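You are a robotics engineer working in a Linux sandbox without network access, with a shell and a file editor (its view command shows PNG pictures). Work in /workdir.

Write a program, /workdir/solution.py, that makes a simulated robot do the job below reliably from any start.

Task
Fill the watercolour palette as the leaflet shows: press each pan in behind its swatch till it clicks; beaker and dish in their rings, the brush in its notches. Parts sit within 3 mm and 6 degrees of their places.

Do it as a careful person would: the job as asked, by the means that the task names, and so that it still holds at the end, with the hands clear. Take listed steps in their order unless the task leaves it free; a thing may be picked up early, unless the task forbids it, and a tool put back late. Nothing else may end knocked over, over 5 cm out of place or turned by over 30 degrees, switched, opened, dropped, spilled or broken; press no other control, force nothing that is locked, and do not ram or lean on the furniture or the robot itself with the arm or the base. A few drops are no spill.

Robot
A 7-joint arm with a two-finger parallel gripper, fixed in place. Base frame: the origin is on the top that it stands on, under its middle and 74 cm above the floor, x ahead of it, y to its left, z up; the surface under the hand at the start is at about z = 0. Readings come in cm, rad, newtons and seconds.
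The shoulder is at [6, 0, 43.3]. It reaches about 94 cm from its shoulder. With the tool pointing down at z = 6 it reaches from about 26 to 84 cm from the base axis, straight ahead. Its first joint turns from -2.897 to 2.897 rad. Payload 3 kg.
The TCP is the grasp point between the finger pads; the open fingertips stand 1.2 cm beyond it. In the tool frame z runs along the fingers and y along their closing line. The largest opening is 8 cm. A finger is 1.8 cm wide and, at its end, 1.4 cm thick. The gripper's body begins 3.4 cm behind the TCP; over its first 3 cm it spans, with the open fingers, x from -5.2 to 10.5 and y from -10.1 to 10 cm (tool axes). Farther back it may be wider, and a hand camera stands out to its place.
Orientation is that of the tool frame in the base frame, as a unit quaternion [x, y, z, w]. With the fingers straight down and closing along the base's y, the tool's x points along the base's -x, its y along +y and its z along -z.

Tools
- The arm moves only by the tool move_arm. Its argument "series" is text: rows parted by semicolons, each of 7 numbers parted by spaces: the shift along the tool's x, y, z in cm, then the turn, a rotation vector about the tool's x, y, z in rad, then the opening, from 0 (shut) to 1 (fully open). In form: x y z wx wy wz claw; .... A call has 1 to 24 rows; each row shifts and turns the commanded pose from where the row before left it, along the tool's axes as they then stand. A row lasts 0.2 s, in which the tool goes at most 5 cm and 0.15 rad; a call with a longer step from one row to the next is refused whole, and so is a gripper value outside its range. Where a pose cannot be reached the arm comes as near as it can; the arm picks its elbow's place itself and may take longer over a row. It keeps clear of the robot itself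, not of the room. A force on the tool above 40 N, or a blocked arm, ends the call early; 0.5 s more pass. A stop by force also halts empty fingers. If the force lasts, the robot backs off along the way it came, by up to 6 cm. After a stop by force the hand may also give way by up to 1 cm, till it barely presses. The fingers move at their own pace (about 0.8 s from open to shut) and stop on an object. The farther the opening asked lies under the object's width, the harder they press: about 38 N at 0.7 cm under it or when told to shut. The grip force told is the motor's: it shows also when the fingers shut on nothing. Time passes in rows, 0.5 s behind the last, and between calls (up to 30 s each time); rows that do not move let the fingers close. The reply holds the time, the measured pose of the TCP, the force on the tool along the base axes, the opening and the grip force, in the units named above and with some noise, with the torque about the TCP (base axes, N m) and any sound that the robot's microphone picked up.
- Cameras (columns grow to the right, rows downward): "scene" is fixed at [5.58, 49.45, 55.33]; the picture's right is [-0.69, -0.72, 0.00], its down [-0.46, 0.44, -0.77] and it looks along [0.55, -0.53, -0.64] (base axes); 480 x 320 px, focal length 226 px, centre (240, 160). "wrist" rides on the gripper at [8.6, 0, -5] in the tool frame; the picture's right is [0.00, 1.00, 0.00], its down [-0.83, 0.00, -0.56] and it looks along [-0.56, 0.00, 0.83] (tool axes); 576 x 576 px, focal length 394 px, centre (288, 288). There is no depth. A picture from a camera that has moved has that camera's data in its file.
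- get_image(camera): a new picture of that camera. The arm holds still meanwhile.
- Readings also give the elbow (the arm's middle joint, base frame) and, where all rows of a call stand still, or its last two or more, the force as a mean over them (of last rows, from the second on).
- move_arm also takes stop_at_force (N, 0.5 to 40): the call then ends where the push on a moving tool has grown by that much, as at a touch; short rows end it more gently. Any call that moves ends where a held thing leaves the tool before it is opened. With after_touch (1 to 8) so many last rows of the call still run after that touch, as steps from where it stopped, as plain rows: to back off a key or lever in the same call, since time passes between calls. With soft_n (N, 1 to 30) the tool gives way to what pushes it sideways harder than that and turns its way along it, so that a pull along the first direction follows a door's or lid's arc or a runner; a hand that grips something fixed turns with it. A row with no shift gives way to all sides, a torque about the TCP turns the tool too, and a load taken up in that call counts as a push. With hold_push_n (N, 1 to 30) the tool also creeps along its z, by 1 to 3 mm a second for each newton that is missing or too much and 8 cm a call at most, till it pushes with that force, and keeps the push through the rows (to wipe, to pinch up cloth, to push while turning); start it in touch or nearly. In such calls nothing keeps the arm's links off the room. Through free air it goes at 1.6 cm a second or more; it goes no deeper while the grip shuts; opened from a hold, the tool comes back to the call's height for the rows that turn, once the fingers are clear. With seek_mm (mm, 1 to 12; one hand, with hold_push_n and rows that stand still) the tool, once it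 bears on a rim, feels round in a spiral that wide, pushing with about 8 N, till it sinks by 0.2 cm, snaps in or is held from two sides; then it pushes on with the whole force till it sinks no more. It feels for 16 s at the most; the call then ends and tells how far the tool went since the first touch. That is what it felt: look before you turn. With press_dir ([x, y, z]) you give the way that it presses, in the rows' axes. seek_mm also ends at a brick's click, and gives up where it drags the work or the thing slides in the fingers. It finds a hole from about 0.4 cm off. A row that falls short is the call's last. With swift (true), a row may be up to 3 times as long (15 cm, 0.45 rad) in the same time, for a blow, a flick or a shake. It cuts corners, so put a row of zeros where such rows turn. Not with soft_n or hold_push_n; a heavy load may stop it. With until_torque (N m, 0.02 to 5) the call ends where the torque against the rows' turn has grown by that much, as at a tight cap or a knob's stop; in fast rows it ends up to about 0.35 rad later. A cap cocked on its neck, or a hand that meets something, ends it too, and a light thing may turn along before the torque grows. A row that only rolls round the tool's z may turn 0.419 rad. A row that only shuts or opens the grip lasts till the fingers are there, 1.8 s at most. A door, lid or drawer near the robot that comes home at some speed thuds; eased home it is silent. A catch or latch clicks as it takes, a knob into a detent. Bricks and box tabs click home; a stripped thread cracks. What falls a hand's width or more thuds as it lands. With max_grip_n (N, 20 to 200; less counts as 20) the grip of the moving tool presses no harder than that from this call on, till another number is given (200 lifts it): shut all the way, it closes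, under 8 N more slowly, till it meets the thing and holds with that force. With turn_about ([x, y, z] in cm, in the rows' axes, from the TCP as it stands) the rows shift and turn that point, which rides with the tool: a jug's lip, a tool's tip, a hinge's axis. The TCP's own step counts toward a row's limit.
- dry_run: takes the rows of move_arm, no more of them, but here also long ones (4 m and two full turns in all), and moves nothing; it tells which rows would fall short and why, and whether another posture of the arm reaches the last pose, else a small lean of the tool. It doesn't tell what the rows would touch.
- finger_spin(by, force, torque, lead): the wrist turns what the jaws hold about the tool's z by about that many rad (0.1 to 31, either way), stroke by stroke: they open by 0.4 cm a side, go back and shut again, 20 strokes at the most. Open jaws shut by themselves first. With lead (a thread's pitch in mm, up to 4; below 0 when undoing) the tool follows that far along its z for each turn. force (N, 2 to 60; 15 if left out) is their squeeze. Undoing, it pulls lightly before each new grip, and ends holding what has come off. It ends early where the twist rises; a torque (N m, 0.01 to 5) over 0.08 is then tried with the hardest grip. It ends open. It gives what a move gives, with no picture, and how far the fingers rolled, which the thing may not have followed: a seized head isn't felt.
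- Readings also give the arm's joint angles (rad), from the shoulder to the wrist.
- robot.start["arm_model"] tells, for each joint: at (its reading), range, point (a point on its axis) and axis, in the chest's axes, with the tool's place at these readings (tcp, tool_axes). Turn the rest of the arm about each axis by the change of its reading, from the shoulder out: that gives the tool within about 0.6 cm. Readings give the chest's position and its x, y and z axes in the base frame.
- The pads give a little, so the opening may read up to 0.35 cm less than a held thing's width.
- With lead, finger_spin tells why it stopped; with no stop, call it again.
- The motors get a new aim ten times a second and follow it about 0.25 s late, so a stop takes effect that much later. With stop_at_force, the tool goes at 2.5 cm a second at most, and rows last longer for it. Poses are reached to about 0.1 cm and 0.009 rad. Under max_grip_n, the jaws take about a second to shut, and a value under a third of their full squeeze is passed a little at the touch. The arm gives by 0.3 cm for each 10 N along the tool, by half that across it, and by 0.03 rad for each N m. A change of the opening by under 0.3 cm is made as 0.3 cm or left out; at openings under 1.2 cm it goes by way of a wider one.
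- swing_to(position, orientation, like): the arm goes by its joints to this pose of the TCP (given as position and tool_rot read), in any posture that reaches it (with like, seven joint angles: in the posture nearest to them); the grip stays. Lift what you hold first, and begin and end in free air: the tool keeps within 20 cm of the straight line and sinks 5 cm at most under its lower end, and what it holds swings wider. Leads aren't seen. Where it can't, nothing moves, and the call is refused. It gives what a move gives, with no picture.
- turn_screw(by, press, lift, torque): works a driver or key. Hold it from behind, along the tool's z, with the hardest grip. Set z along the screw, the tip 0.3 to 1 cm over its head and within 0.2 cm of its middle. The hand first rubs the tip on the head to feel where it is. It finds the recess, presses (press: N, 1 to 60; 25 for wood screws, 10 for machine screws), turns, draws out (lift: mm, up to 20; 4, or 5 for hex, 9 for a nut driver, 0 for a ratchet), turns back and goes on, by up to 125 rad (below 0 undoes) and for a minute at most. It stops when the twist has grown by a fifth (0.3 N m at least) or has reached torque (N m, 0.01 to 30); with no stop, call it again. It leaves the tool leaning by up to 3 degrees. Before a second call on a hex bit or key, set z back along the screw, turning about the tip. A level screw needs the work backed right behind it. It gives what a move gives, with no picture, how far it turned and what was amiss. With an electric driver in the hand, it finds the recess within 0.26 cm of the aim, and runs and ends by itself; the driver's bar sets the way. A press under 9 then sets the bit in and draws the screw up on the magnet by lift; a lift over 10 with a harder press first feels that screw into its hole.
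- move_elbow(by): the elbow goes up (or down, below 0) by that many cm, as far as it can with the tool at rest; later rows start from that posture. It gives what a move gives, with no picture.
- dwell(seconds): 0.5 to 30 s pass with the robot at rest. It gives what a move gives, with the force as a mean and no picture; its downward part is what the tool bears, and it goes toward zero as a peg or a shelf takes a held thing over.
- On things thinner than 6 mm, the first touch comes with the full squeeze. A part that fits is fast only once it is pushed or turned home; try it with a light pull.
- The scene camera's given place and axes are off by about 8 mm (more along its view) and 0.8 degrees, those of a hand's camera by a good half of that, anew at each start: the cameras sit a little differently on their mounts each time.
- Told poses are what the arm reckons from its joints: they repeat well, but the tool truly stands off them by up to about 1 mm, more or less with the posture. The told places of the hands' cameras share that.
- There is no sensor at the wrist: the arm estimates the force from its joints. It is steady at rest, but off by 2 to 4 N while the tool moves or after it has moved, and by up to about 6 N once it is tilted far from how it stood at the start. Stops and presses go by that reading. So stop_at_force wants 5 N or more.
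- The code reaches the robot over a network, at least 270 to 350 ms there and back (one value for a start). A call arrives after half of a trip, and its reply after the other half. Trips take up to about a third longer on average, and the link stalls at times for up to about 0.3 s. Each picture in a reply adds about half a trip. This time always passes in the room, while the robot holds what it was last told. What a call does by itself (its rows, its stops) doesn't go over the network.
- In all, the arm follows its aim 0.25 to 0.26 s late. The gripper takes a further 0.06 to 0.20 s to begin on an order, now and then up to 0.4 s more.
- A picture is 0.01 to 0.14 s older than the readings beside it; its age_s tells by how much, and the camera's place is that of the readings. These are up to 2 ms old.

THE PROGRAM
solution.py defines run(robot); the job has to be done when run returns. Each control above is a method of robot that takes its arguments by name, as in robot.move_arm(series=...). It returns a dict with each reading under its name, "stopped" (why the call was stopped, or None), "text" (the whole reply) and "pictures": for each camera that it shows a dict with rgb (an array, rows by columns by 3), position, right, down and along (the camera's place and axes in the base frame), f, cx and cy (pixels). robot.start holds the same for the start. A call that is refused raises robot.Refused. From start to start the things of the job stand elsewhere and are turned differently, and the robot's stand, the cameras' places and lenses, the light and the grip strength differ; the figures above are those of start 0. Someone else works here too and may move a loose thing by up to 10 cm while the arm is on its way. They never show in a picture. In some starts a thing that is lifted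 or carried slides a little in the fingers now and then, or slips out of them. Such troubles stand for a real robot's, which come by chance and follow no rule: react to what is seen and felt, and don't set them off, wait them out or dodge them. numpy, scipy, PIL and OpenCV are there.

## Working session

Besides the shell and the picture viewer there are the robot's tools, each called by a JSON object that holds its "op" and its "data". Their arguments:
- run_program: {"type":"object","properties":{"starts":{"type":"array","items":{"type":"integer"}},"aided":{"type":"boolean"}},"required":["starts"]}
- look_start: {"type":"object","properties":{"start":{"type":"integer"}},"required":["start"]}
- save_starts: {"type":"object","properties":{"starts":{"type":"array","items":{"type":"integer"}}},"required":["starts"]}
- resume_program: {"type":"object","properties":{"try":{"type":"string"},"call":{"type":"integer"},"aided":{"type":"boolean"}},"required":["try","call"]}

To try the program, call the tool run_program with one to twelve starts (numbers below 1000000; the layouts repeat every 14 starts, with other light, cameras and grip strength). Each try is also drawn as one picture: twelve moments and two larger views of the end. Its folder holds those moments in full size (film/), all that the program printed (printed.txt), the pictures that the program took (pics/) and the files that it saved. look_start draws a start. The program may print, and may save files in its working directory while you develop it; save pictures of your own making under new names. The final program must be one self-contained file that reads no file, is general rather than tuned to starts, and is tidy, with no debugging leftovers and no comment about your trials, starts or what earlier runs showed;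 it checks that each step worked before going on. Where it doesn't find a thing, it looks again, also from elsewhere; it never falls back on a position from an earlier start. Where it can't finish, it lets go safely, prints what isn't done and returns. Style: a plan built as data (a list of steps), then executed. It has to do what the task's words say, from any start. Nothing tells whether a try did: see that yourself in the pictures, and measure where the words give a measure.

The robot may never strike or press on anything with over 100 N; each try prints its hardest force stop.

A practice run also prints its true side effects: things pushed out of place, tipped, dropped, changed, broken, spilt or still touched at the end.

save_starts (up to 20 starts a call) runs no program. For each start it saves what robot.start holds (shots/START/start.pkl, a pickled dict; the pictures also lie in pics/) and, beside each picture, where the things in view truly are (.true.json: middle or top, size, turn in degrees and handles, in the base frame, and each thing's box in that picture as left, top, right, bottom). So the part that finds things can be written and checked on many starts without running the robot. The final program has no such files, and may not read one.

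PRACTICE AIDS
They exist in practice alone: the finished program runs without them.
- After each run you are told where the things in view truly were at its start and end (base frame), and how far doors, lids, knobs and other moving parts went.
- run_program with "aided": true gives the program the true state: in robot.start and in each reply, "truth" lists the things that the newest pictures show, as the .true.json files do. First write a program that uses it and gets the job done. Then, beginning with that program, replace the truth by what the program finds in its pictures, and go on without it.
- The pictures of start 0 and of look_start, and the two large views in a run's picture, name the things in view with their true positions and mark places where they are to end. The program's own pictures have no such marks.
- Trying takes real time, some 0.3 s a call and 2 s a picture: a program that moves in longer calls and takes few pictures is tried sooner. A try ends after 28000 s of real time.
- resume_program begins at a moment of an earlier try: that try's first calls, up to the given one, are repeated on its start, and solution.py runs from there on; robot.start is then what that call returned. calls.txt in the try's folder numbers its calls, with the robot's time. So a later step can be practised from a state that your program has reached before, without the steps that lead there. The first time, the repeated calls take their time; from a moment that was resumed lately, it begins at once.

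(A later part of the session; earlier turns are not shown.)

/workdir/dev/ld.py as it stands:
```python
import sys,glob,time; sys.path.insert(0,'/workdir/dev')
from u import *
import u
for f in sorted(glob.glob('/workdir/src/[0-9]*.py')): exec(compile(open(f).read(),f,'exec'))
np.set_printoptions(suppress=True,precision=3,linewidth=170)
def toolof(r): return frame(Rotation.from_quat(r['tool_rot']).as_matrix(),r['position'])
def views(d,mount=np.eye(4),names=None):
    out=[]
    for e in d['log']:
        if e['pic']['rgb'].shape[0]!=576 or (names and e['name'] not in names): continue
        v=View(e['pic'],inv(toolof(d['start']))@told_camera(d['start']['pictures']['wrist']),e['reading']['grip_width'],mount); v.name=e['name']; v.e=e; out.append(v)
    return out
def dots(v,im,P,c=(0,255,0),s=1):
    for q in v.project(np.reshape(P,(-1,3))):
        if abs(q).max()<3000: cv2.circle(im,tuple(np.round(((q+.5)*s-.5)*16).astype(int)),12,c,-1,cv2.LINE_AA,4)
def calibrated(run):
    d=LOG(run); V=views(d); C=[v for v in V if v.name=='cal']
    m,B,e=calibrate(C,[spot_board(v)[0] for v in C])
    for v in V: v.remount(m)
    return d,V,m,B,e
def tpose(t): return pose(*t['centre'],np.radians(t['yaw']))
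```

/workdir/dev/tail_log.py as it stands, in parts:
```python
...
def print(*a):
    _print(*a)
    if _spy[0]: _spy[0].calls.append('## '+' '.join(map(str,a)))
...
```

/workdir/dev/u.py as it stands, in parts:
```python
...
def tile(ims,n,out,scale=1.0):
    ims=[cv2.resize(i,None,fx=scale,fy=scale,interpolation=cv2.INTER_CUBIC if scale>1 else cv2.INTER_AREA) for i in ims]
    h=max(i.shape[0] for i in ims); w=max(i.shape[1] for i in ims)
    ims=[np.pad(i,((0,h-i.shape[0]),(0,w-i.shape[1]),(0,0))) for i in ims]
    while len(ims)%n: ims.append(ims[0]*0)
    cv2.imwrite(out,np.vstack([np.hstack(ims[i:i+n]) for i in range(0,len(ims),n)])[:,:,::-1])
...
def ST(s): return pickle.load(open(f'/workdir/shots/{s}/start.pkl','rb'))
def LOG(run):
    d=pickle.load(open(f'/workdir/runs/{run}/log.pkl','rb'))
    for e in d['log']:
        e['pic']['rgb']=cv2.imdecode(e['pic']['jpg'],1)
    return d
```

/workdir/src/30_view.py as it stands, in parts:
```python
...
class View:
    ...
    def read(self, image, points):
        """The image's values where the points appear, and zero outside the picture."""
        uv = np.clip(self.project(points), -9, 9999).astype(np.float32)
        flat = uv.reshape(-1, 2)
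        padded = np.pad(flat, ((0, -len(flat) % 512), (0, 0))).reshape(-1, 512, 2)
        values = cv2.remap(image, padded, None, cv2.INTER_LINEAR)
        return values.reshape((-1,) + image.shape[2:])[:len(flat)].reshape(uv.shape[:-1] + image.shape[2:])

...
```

View /workdir/runs/010_start0/film.png

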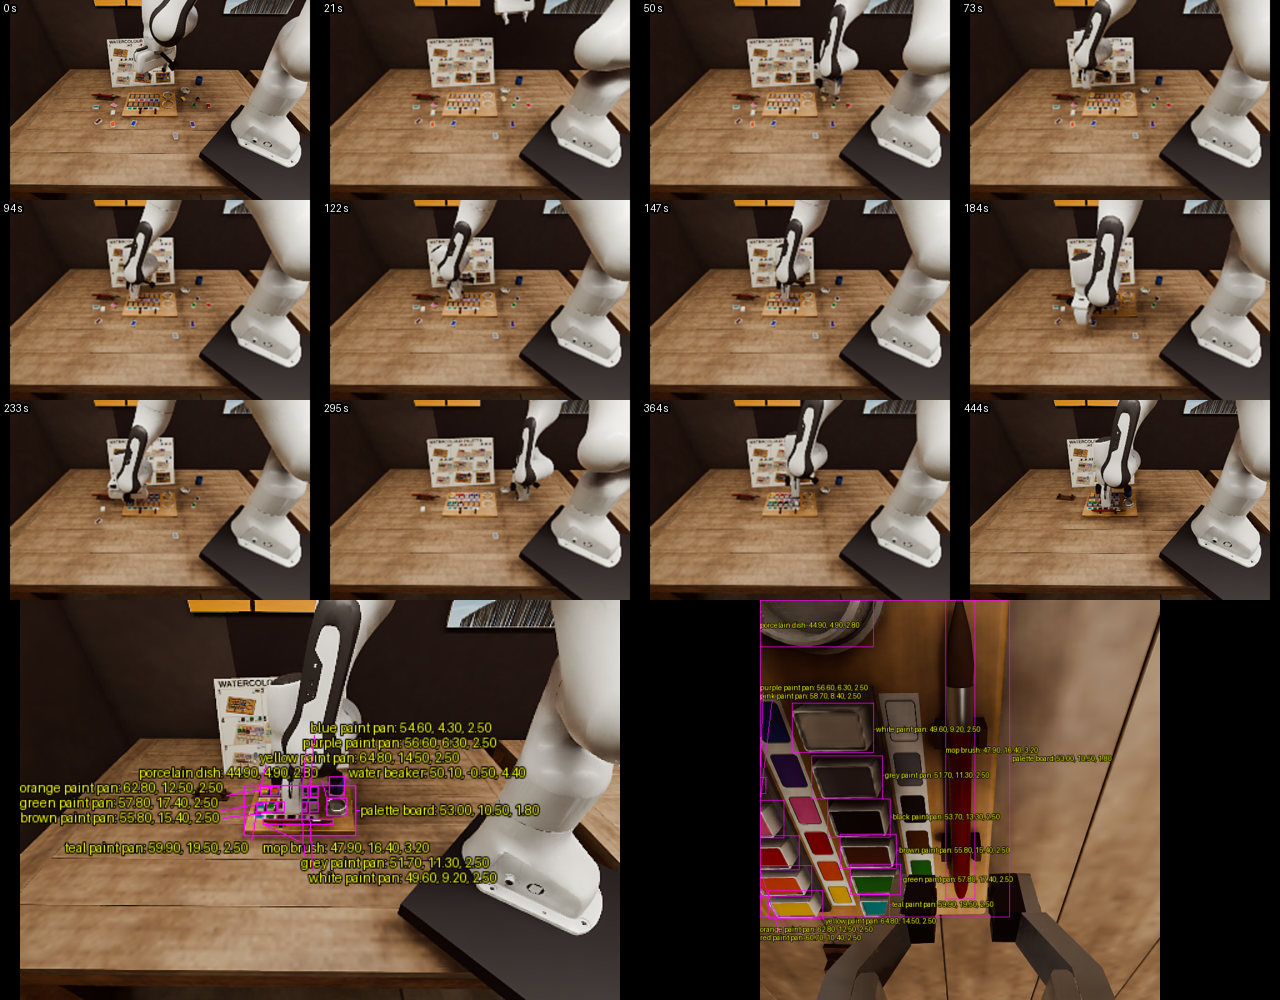

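{"op": "run_program", "data": {"starts": [1,2,4,5,6,11], "aided": true}}

```text
start 1: the program ran to its end; ended at 0 s after 1 calls; force stops 0; side effects: none; picture: runs/011_start1/film.png
truly, at the start (base frame, cm): water beaker middle [51.3, -5.6, 2.6], turned 8.0 degrees; mop brush middle [83.1, 28.2, 1.9], turned -111.0 degrees; yellow paint pan middle [37.6, -6.0, 0.7], turned -131.0 degrees; red paint pan middle [45.1, -0.4, 0.7], turned -143.0 degrees; green paint pan middle [36.9, 3.5, 0.7], turned -131.0 degrees; palette board middle [53.0, 17.7, 1.8], turned -135.0 degrees; leaflet middle [78.9, 0.6, 13.3], turned -134.0 degrees
truly, at the end (base frame, cm): water beaker middle [51.3, -5.6, 2.6], turned 8.0 degrees; mop brush middle [83.1, 28.2, 1.9], turned -111.0 degrees; yellow paint pan middle [37.6, -6.0, 0.7], turned -131.0 degrees; red paint pan middle [45.1, -0.4, 0.7], turned -143.0 degrees; green paint pan middle [36.9, 3.5, 0.7], turned -131.0 degrees; palette board middle [53.0, 17.7, 1.8], turned -135.0 degrees; leaflet middle [78.9, 0.6, 13.3], turned -134.0 degrees
un(spy)
         ~~~~^^^^^
  File "solution.py", line 876, in run
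    job.survey()
    ~~~~~~~~~~^^
  File "solution.py", line 939, in survey
    s.find_board(); s.sweep(); take_truth(s)
    ~~~~~~~~~~~~^^
  File "solution.py", line 764, in find_board
    arm.slide(pose(z=max(0, 38 - arm.tool[2, 3])) @ arm.tool, pace=4)
    ~~~~~~~~~^^^^^^^^^^^^^^^^^^^^^^^^^^^^^^^^^^^^^^^^^^^^^^^^^^^^^^^^
  File "solution.py", line 508, in slide
    self.note(self.robot.move_arm(series=";".join(rows[i:i + 24]), **options))
              ~~~~~~~~~~~~~~~~~~~^^^^^^^^^^^^^^^^^^^^^^^^^^^^^^^^^^^^^^^^^^^^
  File "solution.py", line 896, in g
    try: r=f(**k)
           ~^^^^^
    return self._answer()
           ~~~~~~~~~~~~^^
Refused: 1.0012 is not a number from 0 to 1

real 0 s, cpu 0 s

start 2: the program ran to its end; ended at 40 s after 26 calls; force stops 0; side effects: none; picture: runs/011_start2/film.png
truly, at the start (base frame, cm): water beaker middle [38.7, -67.4, 2.6], turned 114.0 degrees; porcelain dish middle [37.3, -56.8, 1.0], turned -56.0 degrees; mop brush middle [37.7, -4.2, 1.9], turned -88.0 degrees; yellow paint pan middle [27.9, -61.1, 0.7], turned -121.0 degrees; orange paint pan middle [32.0, -3.8, 0.7], turned -49.0 degrees; red paint pan middle [31.8, -70.5, 0.7], turned -87.0 degrees; pink paint pan middle [30.4, -15.6, 0.7], turned 162.0 degrees; purple paint pan middle [13.3, -59.5, 0.7], turned -120.0 degrees; blue paint pan middle [18.2, -14.1, 0.7], turned -96.0 degrees; teal paint pan middle [29.4, -9.6, 0.7], turned -49.0 degrees; green paint pan middle [28.6, -53.5, 0.7], turned -115.0 degrees; brown paint pan middle [9.6, -16.3, 0.7], turned -125.0 degrees; black paint pan middle [23.9, -71.0, 0.7], turned -74.0 degrees; grey paint pan middle [11.5, -44.8, 0.7], turned -81.0 degrees; white paint pan middle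 [25.6, -14.6, 0.7], turned -85.0 degrees; spare brush rest middle [37.7, -3.6, 1.2], turned -88.0 degrees
truly, at the end (base frame, cm): water beaker middle [38.7, -67.4, 2.6], turned 114.0 degrees; porcelain dish middle [37.3, -56.8, 1.0], turned -56.0 degrees; mop brush middle [37.7, -4.2, 1.9], turned -88.0 degrees; yellow paint pan middle [27.9, -61.1, 0.7], turned -121.0 degrees; orange paint pan middle [32.0, -3.8, 0.7], turned -49.0 degrees; red paint pan middle [31.8, -70.5, 0.7], turned -87.0 degrees; pink paint pan middle [30.4, -15.6, 0.7], turned 162.0 degrees; purple paint pan middle [13.3, -59.5, 0.7], turned -120.0 degrees; blue paint pan middle [18.2, -14.1, 0.7], turned -96.0 degrees; teal paint pan middle [29.4, -9.6, 0.7], turned -49.0 degrees; green paint pan middle [28.6, -53.5, 0.7], turned -115.0 degrees; brown paint pan middle [9.6, -16.3, 0.7], turned -125.0 degrees; black paint pan middle [23.9, -71.0, 0.7], turned -74.0 degrees; grey paint pan middle [11.5, -44.8, 0.7], turned -81.0 degrees; white paint pan middle [25.6, -14.6, 0.7], turned -85.0 degrees; spare brush rest middle [37.7, -3.6, 1.2], turned -88.0 degrees
Traceback (most recent call last):
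  File "solution.py", line 922, in run
    try: _run(spy)
         ~~~~^^^^^
  File "solution.py", line 876, in run
    job.survey()
    ~~~~~~~~~~^^
  File "solution.py", line 947, in survey
    s.closeup(c)
    ~~~~~~~~~^^^
  File "solution.py", line 953, in closeup
    s.travel(tool); s.look(); take_truth(s); return
    ~~~~~~~~^^^^^^
  File "solution.py", line 748, in travel
    raise Trouble(f"the arm was stopped ({arm.stopped})")
<run_path>.Trouble: the arm was stopped (the arm was blocked (hand on something outside); the commanded pose is now the measured one)

real 55 s, cpu 2 s

start 4: the program ran to its end; ended at 0 s after 1 calls; force stops 0; side effects: none; picture: runs/011_start4/film.png
truly, at the start (base frame, cm): water beaker middle [76.7, 19.1, 2.6], turned 105.0 degrees; porcelain dish middle [62.8, 39.8, 1.0], turned -73.0 degrees; mop brush middle [7.1, 37.0, 1.9], turned 14.0 degrees; yellow paint pan middle [55.0, 38.5, 0.7], turned -33.0 degrees; orange paint pan middle [2.3, 29.5, 0.7], turned 0.0 degrees; red paint pan middle [61.8, 29.7, 0.7], turned -30.0 degrees; pink paint pan middle [15.9, 30.6, 0.7], turned -12.0 degrees; purple paint pan middle [58.4, 14.2, 0.7], turned -8.0 degrees; blue paint pan middle [15.4, 17.9, 0.7], turned 28.0 degrees; teal paint pan middle [9.6, 29.4, 0.7], turned 19.0 degrees; green paint pan middle [53.6, 32.8, 0.7], turned 17.0 degrees; brown paint pan middle [15.8, 24.1, 0.7], turned 175.0 degrees; black paint pan middle [70.3, 19.1, 0.7], turned -13.0 degrees; grey paint pan middle [47.9, 9.9, 0.7], turned -20.0 degrees; white paint pan middle [6.7, 24.1, 0.7], turned -7.0 degrees; leaflet middle [28.6, 56.7, 13.3], turned -9.0 degrees
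truly, at the end (base frame, cm): water beaker middle [76.7, 19.1, 2.6], turned 105.0 degrees; porcelain dish middle [62.8, 39.8, 1.0], turned -73.0 degrees; mop brush middle [7.1, 37.0, 1.9], turned 14.0 degrees; yellow paint pan middle [55.0, 38.5, 0.7], turned -33.0 degrees; orange paint pan middle [2.3, 29.5, 0.7], turned 0.0 degrees; red paint pan middle [61.8, 29.7, 0.7], turned -30.0 degrees; pink paint pan middle [15.9, 30.6, 0.7], turned -12.0 degrees; purple paint pan middle [58.4, 14.2, 0.7], turned -8.0 degrees; blue paint pan middle [15.4, 17.9, 0.7], turned 28.0 degrees; teal paint pan middle [9.6, 29.4, 0.7], turned 19.0 degrees; green paint pan middle [53.6, 32.8, 0.7], turned 17.0 degrees; brown paint pan middle [15.8, 24.1, 0.7], turned 175.0 degrees; black paint pan middle [70.3, 19.1, 0.7], turned -13.0 degrees; grey paint pan middle [47.9, 9.9, 0.7], turned -20.0 degrees; white paint pan middle [6.7, 24.1, 0.7], turned -7.0 degrees; leaflet middle [28.6, 56.7, 13.3], turned -9.0 degrees
un(spy)
         ~~~~^^^^^
  File "solution.py", line 876, in run
    job.survey()
    ~~~~~~~~~~^^
  File "solution.py", line 939, in survey
    s.find_board(); s.sweep(); take_truth(s)
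    ~~~~~~~~~~~~^^
  File "solution.py", line 764, in find_board
    arm.slide(pose(z=max(0, 38 - arm.tool[2, 3])) @ arm.tool, pace=4)
    ~~~~~~~~~^^^^^^^^^^^^^^^^^^^^^^^^^^^^^^^^^^^^^^^^^^^^^^^^^^^^^^^^
  File "solution.py", line 508, in slide
    self.note(self.robot.move_arm(series=";".join(rows[i:i + 24]), **options))
              ~~~~~~~~~~~~~~~~~~~^^^^^^^^^^^^^^^^^^^^^^^^^^^^^^^^^^^^^^^^^^^^
  File "solution.py", line 896, in g
    try: r=f(**k)
           ~^^^^^
    return self._answer()
           ~~~~~~~~~~~~^^
Refused: 1.0012 is not a number from 0 to 1

real 0 s, cpu 1 s

start 5: the program ran to its end; ended at 0 s after 1 calls; force stops 0; side effects: none; picture: runs/011_start5/film.png
truly, at the start (base frame, cm): water beaker middle [55.9, 34.6, 2.6], turned -51.0 degrees; porcelain dish middle [22.6, 14.0, 1.0], turned -83.0 degrees; mop brush middle [66.4, 45.6, 1.9], turned -119.0 degrees; yellow paint pan middle [29.5, 22.1, 0.7], turned -128.0 degrees; orange paint pan middle [56.5, 51.7, 0.7], turned -133.0 degrees; red paint pan middle [18.4, 20.3, 0.7], turned -126.0 degrees; pink paint pan middle [52.5, 49.7, 0.7], turned -138.0 degrees; purple paint pan middle [16.3, 42.9, 0.7], turned -111.0 degrees; blue paint pan middle [41.7, 61.2, 0.7], turned -149.0 degrees; teal paint pan middle [62.6, 53.1, 0.7], turned -151.0 degrees; green paint pan middle [23.8, 28.4, 0.7], turned -128.0 degrees; brown paint pan middle [36.8, 66.2, 0.7], turned 178.0 degrees; black paint pan middle [7.3, 36.4, 0.7], turned -150.0 degrees; grey paint pan middle [20.0, 46.7, 0.7], turned -123.0 degrees; white paint pan middle [49.3, 65.7, 0.7], turned -167.0 degrees; leaflet middle [62.3, 18.9, 13.3], turned -137.0 degrees
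truly, at the end (base frame, cm): water beaker middle [55.9, 34.6, 2.6], turned -51.0 degrees; porcelain dish middle [22.6, 14.0, 1.0], turned -83.0 degrees; mop brush middle [66.4, 45.6, 1.9], turned -119.0 degrees; yellow paint pan middle [29.5, 22.1, 0.7], turned -128.0 degrees; orange paint pan middle [56.5, 51.7, 0.7], turned -133.0 degrees; red paint pan middle [18.4, 20.3, 0.7], turned -126.0 degrees; pink paint pan middle [52.5, 49.7, 0.7], turned -138.0 degrees; purple paint pan middle [16.3, 42.9, 0.7], turned -111.0 degrees; blue paint pan middle [41.7, 61.2, 0.7], turned -149.0 degrees; teal paint pan middle [62.6, 53.1, 0.7], turned -151.0 degrees; green paint pan middle [23.8, 28.4, 0.7], turned -128.0 degrees; brown paint pan middle [36.8, 66.2, 0.7], turned 178.0 degrees; black paint pan middle [7.3, 36.4, 0.7], turned -150.0 degrees; grey paint pan middle [20.0, 46.7, 0.7], turned -123.0 degrees; white paint pan middle [49.3, 65.7, 0.7], turned -167.0 degrees; leaflet middle [62.3, 18.9, 13.3], turned -137.0 degrees
un(spy)
         ~~~~^^^^^
  File "solution.py", line 876, in run
    job.survey()
    ~~~~~~~~~~^^
  File "solution.py", line 939, in survey
    s.find_board(); s.sweep(); take_truth(s)
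    ~~~~~~~~~~~~^^
  File "solution.py", line 764, in find_board
    arm.slide(pose(z=max(0, 38 - arm.tool[2, 3])) @ arm.tool, pace=4)
    ~~~~~~~~~^^^^^^^^^^^^^^^^^^^^^^^^^^^^^^^^^^^^^^^^^^^^^^^^^^^^^^^^
  File "solution.py", line 508, in slide
    self.note(self.robot.move_arm(series=";".join(rows[i:i + 24]), **options))
              ~~~~~~~~~~~~~~~~~~~^^^^^^^^^^^^^^^^^^^^^^^^^^^^^^^^^^^^^^^^^^^^
  File "solution.py", line 896, in g
    try: r=f(**k)
           ~^^^^^
    return self._answer()
           ~~~~~~~~~~~~^^
Refused: 1.0012 is not a number from 0 to 1

real 0 s, cpu 0 s

start 6: the program ran to its end; ended at 137 s after 103 calls; force stops 0; side effects: none; picture: runs/011_start6/film.png
truly, at the start (base frame, cm): water beaker middle [69.6, 39.7, 2.6], turned -128.0 degrees; porcelain dish middle [86.8, 22.5, 1.0], turned -124.0 degrees; yellow paint pan middle [75.2, 33.1, 0.7], turned 1.0 degrees; red paint pan middle [79.0, 38.1, 0.7], turned -17.0 degrees; purple paint pan middle [71.6, 26.9, 0.7], turned 27.0 degrees; green paint pan middle [65.1, 32.1, 0.7], turned -18.0 degrees; black paint pan middle [77.2, 10.5, 0.7], turned 41.0 degrees; grey paint pan middle [56.2, 10.3, 0.7], turned -6.0 degrees; palette board middle [45.0, 30.0, 1.8], turned 0.0 degrees; leaflet middle [39.5, 55.2, 13.3], turned 12.0 degrees
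truly, at the end (base frame, cm): yellow paint pan middle [33.7, 35.4, 2.5], turned 0.0 degrees; orange paint pan middle [36.6, 35.4, 2.5], turned 0.0 degrees; leaflet middle [39.5, 55.2, 13.3], turned 12.0 degrees; palette board middle [45.0, 29.9, 1.8], turned 0.0 degrees
unseen white pan
red pan: there is no way to take it
now {'name': 'red paint pan', 'centre': [79.0, 38.1, 0.7], 'size': [2.1, 3.2, 1.4], 'yaw': -17.0, 'tilt': 0, 'foot_top_z': [0.0, 1.4]}
red pan: there is no way to take it
now {'name': 'red paint pan', 'centre': [79.0, 38.1, 0.7], 'size': [2.1, 3.2, 1.4], 'yaw': -17.0, 'tilt': 0, 'foot_top_z': [0.0, 1.4]}
red pan: there is no way to take it
now {'name': 'red paint pan', 'centre': [79.0, 38.1, 0.7], 'size': [2.1, 3.2, 1.4], 'yaw': -17.0, 'tilt': 0, 'foot_top_z': [0.0, 1.4]}
red pan: there is no way to take it
now {'name': 'red paint pan', 'centre': [79.0, 38.1, 0.7], 'size': [2.1, 3.2, 1.4], 'yaw': -17.0, 'tilt': 0, 'foot_top_z': [0.0, 1.4]}
red pan: there is no way to take it
now {'name': 'red paint pan', 'centre': [79.0, 38.1, 0.7], 'size': [2.1, 3.2, 1.4], 'yaw': -17.0, 'tilt': 0, 'foot_top_z': [0.0, 1.4]}
red pan: there is no way to take it
now {'name': 'red paint pan', 'centre': [79.0, 38.1, 0.7], 'size': [2.1, 3.2, 1.4], 'yaw': -17.0, 'tilt': 0, 'foot_top_z': [0.0, 1.4]}
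red pan: there is no way to take it
now {'name': 'red paint pan', 'centre': [79.0, 38.1, 0.7], 'size': [2.1, 3.2, 1.4], 'yaw': -17.0, 'tilt': 0, 'foot_top_z': [0.0, 1.4]}
red pan: there is no way to take it
now {'name': 'red paint pan', 'centre': [79.0, 38.1, 0.7], 'size': [2.1, 3.2, 1.4], 'yaw': -17.0, 'tilt': 0, 'foot_top_z': [0.0, 1.4]}
Traceback (most recent call last):
  File "solution.py", line 922, in run
    try: _run(spy)
         ~~~~^^^^^
  File "solution.py", line 878, in run
    job.step(thing)
    ~~~~~~~~^^^^^^^
  File "solution.py", line 918, in step
    def step(s,t): s.current=t.name; s.robot.calls.append('== '+t.name); return _step(s,t)
                                                                                ~~~~~^^^^^
  File "solution.py", line 871, in step
    raise Trouble(f"the {thing.name} could not be put in its place")
<run_path>.Trouble: the red pan could not be put in its place

real 190 s, cpu 6 s

start 11: the program ran to its end; ended at 503 s after 362 calls; force stops 0; side effects: none; picture: runs/011_start11/film.png
truly, at the start (base frame, cm): water beaker middle [46.1, -6.2, 2.6], turned -143.0 degrees; porcelain dish middle [22.8, -6.7, 1.0], turned 16.0 degrees; mop brush middle [81.7, 31.1, 1.9], turned -116.0 degrees; yellow paint pan middle [48.0, 0.7, 0.7], turned -138.0 degrees; orange paint pan middle [63.4, 41.9, 0.7], turned -121.0 degrees; red paint pan middle [39.4, -4.2, 0.7], turned -103.0 degrees; pink paint pan middle [73.0, 33.1, 0.7], turned -132.0 degrees; purple paint pan middle [36.4, 5.3, 0.7], turned -150.0 degrees; blue paint pan middle [69.5, 38.3, 0.7], turned 45.0 degrees; teal paint pan middle [79.8, 39.3, 0.7], turned -135.0 degrees; green paint pan middle [53.0, -1.8, 0.7], turned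 -157.0 degrees; brown paint pan middle [56.9, 44.1, 0.7], turned -169.0 degrees; black paint pan middle [27.7, 0.9, 0.7], turned -123.0 degrees; grey paint pan middle [39.8, 21.0, 0.7], turned -108.0 degrees; white paint pan middle [66.2, 47.0, 0.7], turned -97.0 degrees; palette board middle [60.1, 17.7, 1.8], turned -135.0 degrees
truly, at the end (base frame, cm): porcelain dish middle [51.9, 12.2, 2.8], turned 149.0 degrees; mop brush middle [54.8, 23.6, 3.2], turned -135.0 degrees; yellow paint pan middle [71.9, 21.8, 2.5], turned -135.0 degrees; orange paint pan middle [69.8, 19.8, 2.5], turned -135.0 degrees; red paint pan middle [67.8, 17.7, 2.5], turned 45.0 degrees; pink paint pan middle [65.7, 15.6, 2.5], turned -135.0 degrees; teal paint pan middle [66.9, 26.8, 2.5], turned -135.0 degrees; green paint pan middle [64.9, 24.7, 2.5], turned -135.0 degrees; brown paint pan middle [62.8, 22.6, 2.5], turned 45.0 degrees; black paint pan middle [60.8, 20.6, 2.5], turned -135.0 degrees; grey paint pan middle [58.7, 18.5, 2.5], turned -135.0 degrees; white paint pan middle [56.7, 16.5, 2.5], turned -135.0 degrees; palette board middle [60.1, 17.8, 1.8], turned -135.0 degrees; leaflet middle [78.9, 5.1, 13.3], turned -136.0 degrees; spare brush rest middle [81.9, 31.7, 1.2], turned -116.0 degrees
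yellow pan slid [-0.06 -0.06  0.13] 4
teal pan slid [-0.03  0.04  0.11] 7
dish differs [22.8 -6.7  1. ] [23.1, 1.8, 1.0] 15.0 0
brush slid [0.   0.03 0.  ] 13
brush differs [54.85 23.55  3.16] [54.8, 23.6, 3.2] -135.0 9
real 759 s, cpu 9 s
```

```bash
cd /workdir && tail -8 runs/011_start2/trace.txt | cut -c1-220; ls runs/011_start2/film; python - <<'E'
exec(open('dev/ld.py').read())
import glob
f=sorted(glob.glob('runs/011_start2/film/*.png'))
d=LOG('011_start2')
ims=[cv2.imread(x)[:,:,::-1] for x in f[-2:]]
tile([cv2.resize(i,None,fx=1.5,fy=1.5) for i in ims]+[e['pic']['rgb'] for e in d['log'] if e['name']=='sweep'][:4],3,'tmp/a.png',0.7)
print(d['log'][-1]['reading']['joint angles'])
E
```

```text
19 picture 8 sweep<survey
20 30s swing swing<travel<sweep p=[46.43, -23.92, 39.94] F=[0.1, -0.7, 0.3] w=7.99 g=0.0 q3=0.00 
21 picture 9 sweep<survey
22 34s swing swing<travel<sweep p=[52.68, -5.51, 39.99] F=[0.1, -1.1, 0.3] w=7.99 g=0.1 q3=0.20 
23 picture 10 sweep<survey
24 36s swing swing<travel<sweep p=[50.9, 13.88, 40.0] F=[0.3, -2.0, 1.3] w=7.99 g=0.1 q3=0.07 
25 picture 11 sweep<survey
26 40s swing swing<travel<closeup p=[57.83, 1.88, 37.77] F=[0.5, -1.2, 0.7] w=7.99 g=0.1 q3=0.01 the wrist leant on something, up to 87 N | hardest press of base, trunk or arm so far: 79 N | stopped: the arm was blocked 
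00_0s.png
01_7s.png
02_7s.png
03_13s.png
04_19s.png
05_19s.png
06_25s.png
07_25s.png
08_30s.png
09_36s.png
10_36s.png
11_40s.png
[0.236, 0.056, 0.066, 2.033, -0.003, 1.473, 0.002]
```

View /workdir/tmp/a.png

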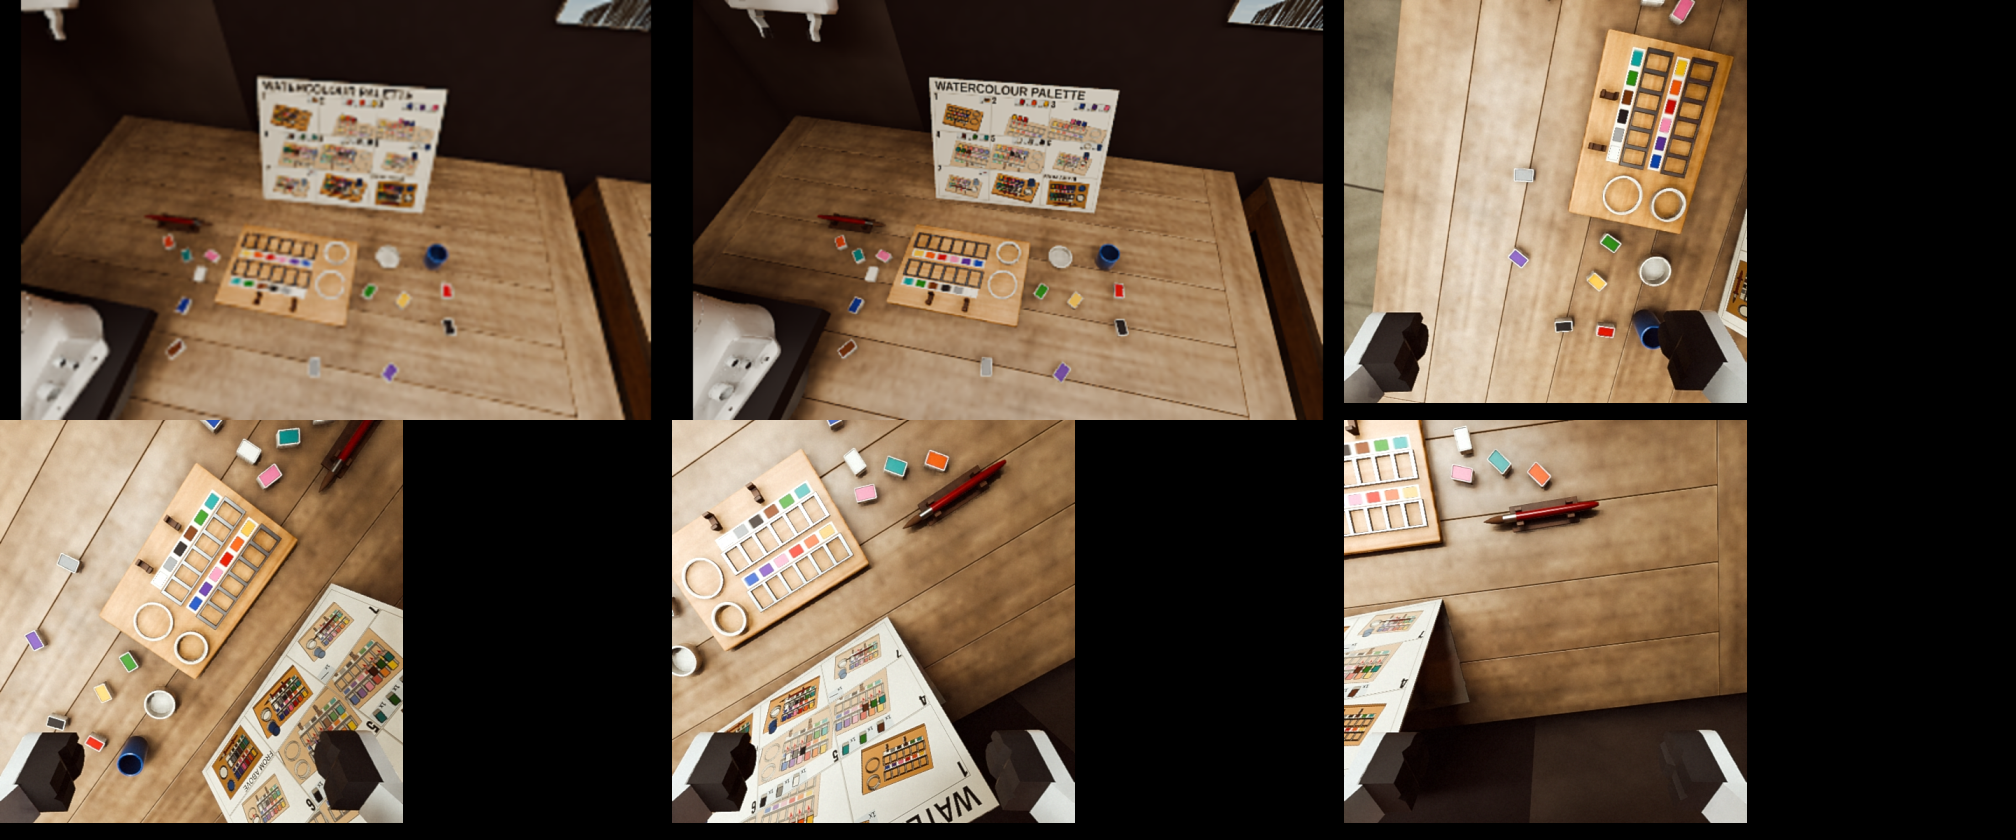

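```bash
cd /workdir && python - <<'E'
exec(open('dev/ld.py').read())
ims=[(255*(ST(s)['pictures']['scene']['rgb']/255.)**0.6).astype('u1') for s in range(14)]
tile(ims,4,'tmp/a.png',0.95)
E
```

```text
(no output)
```

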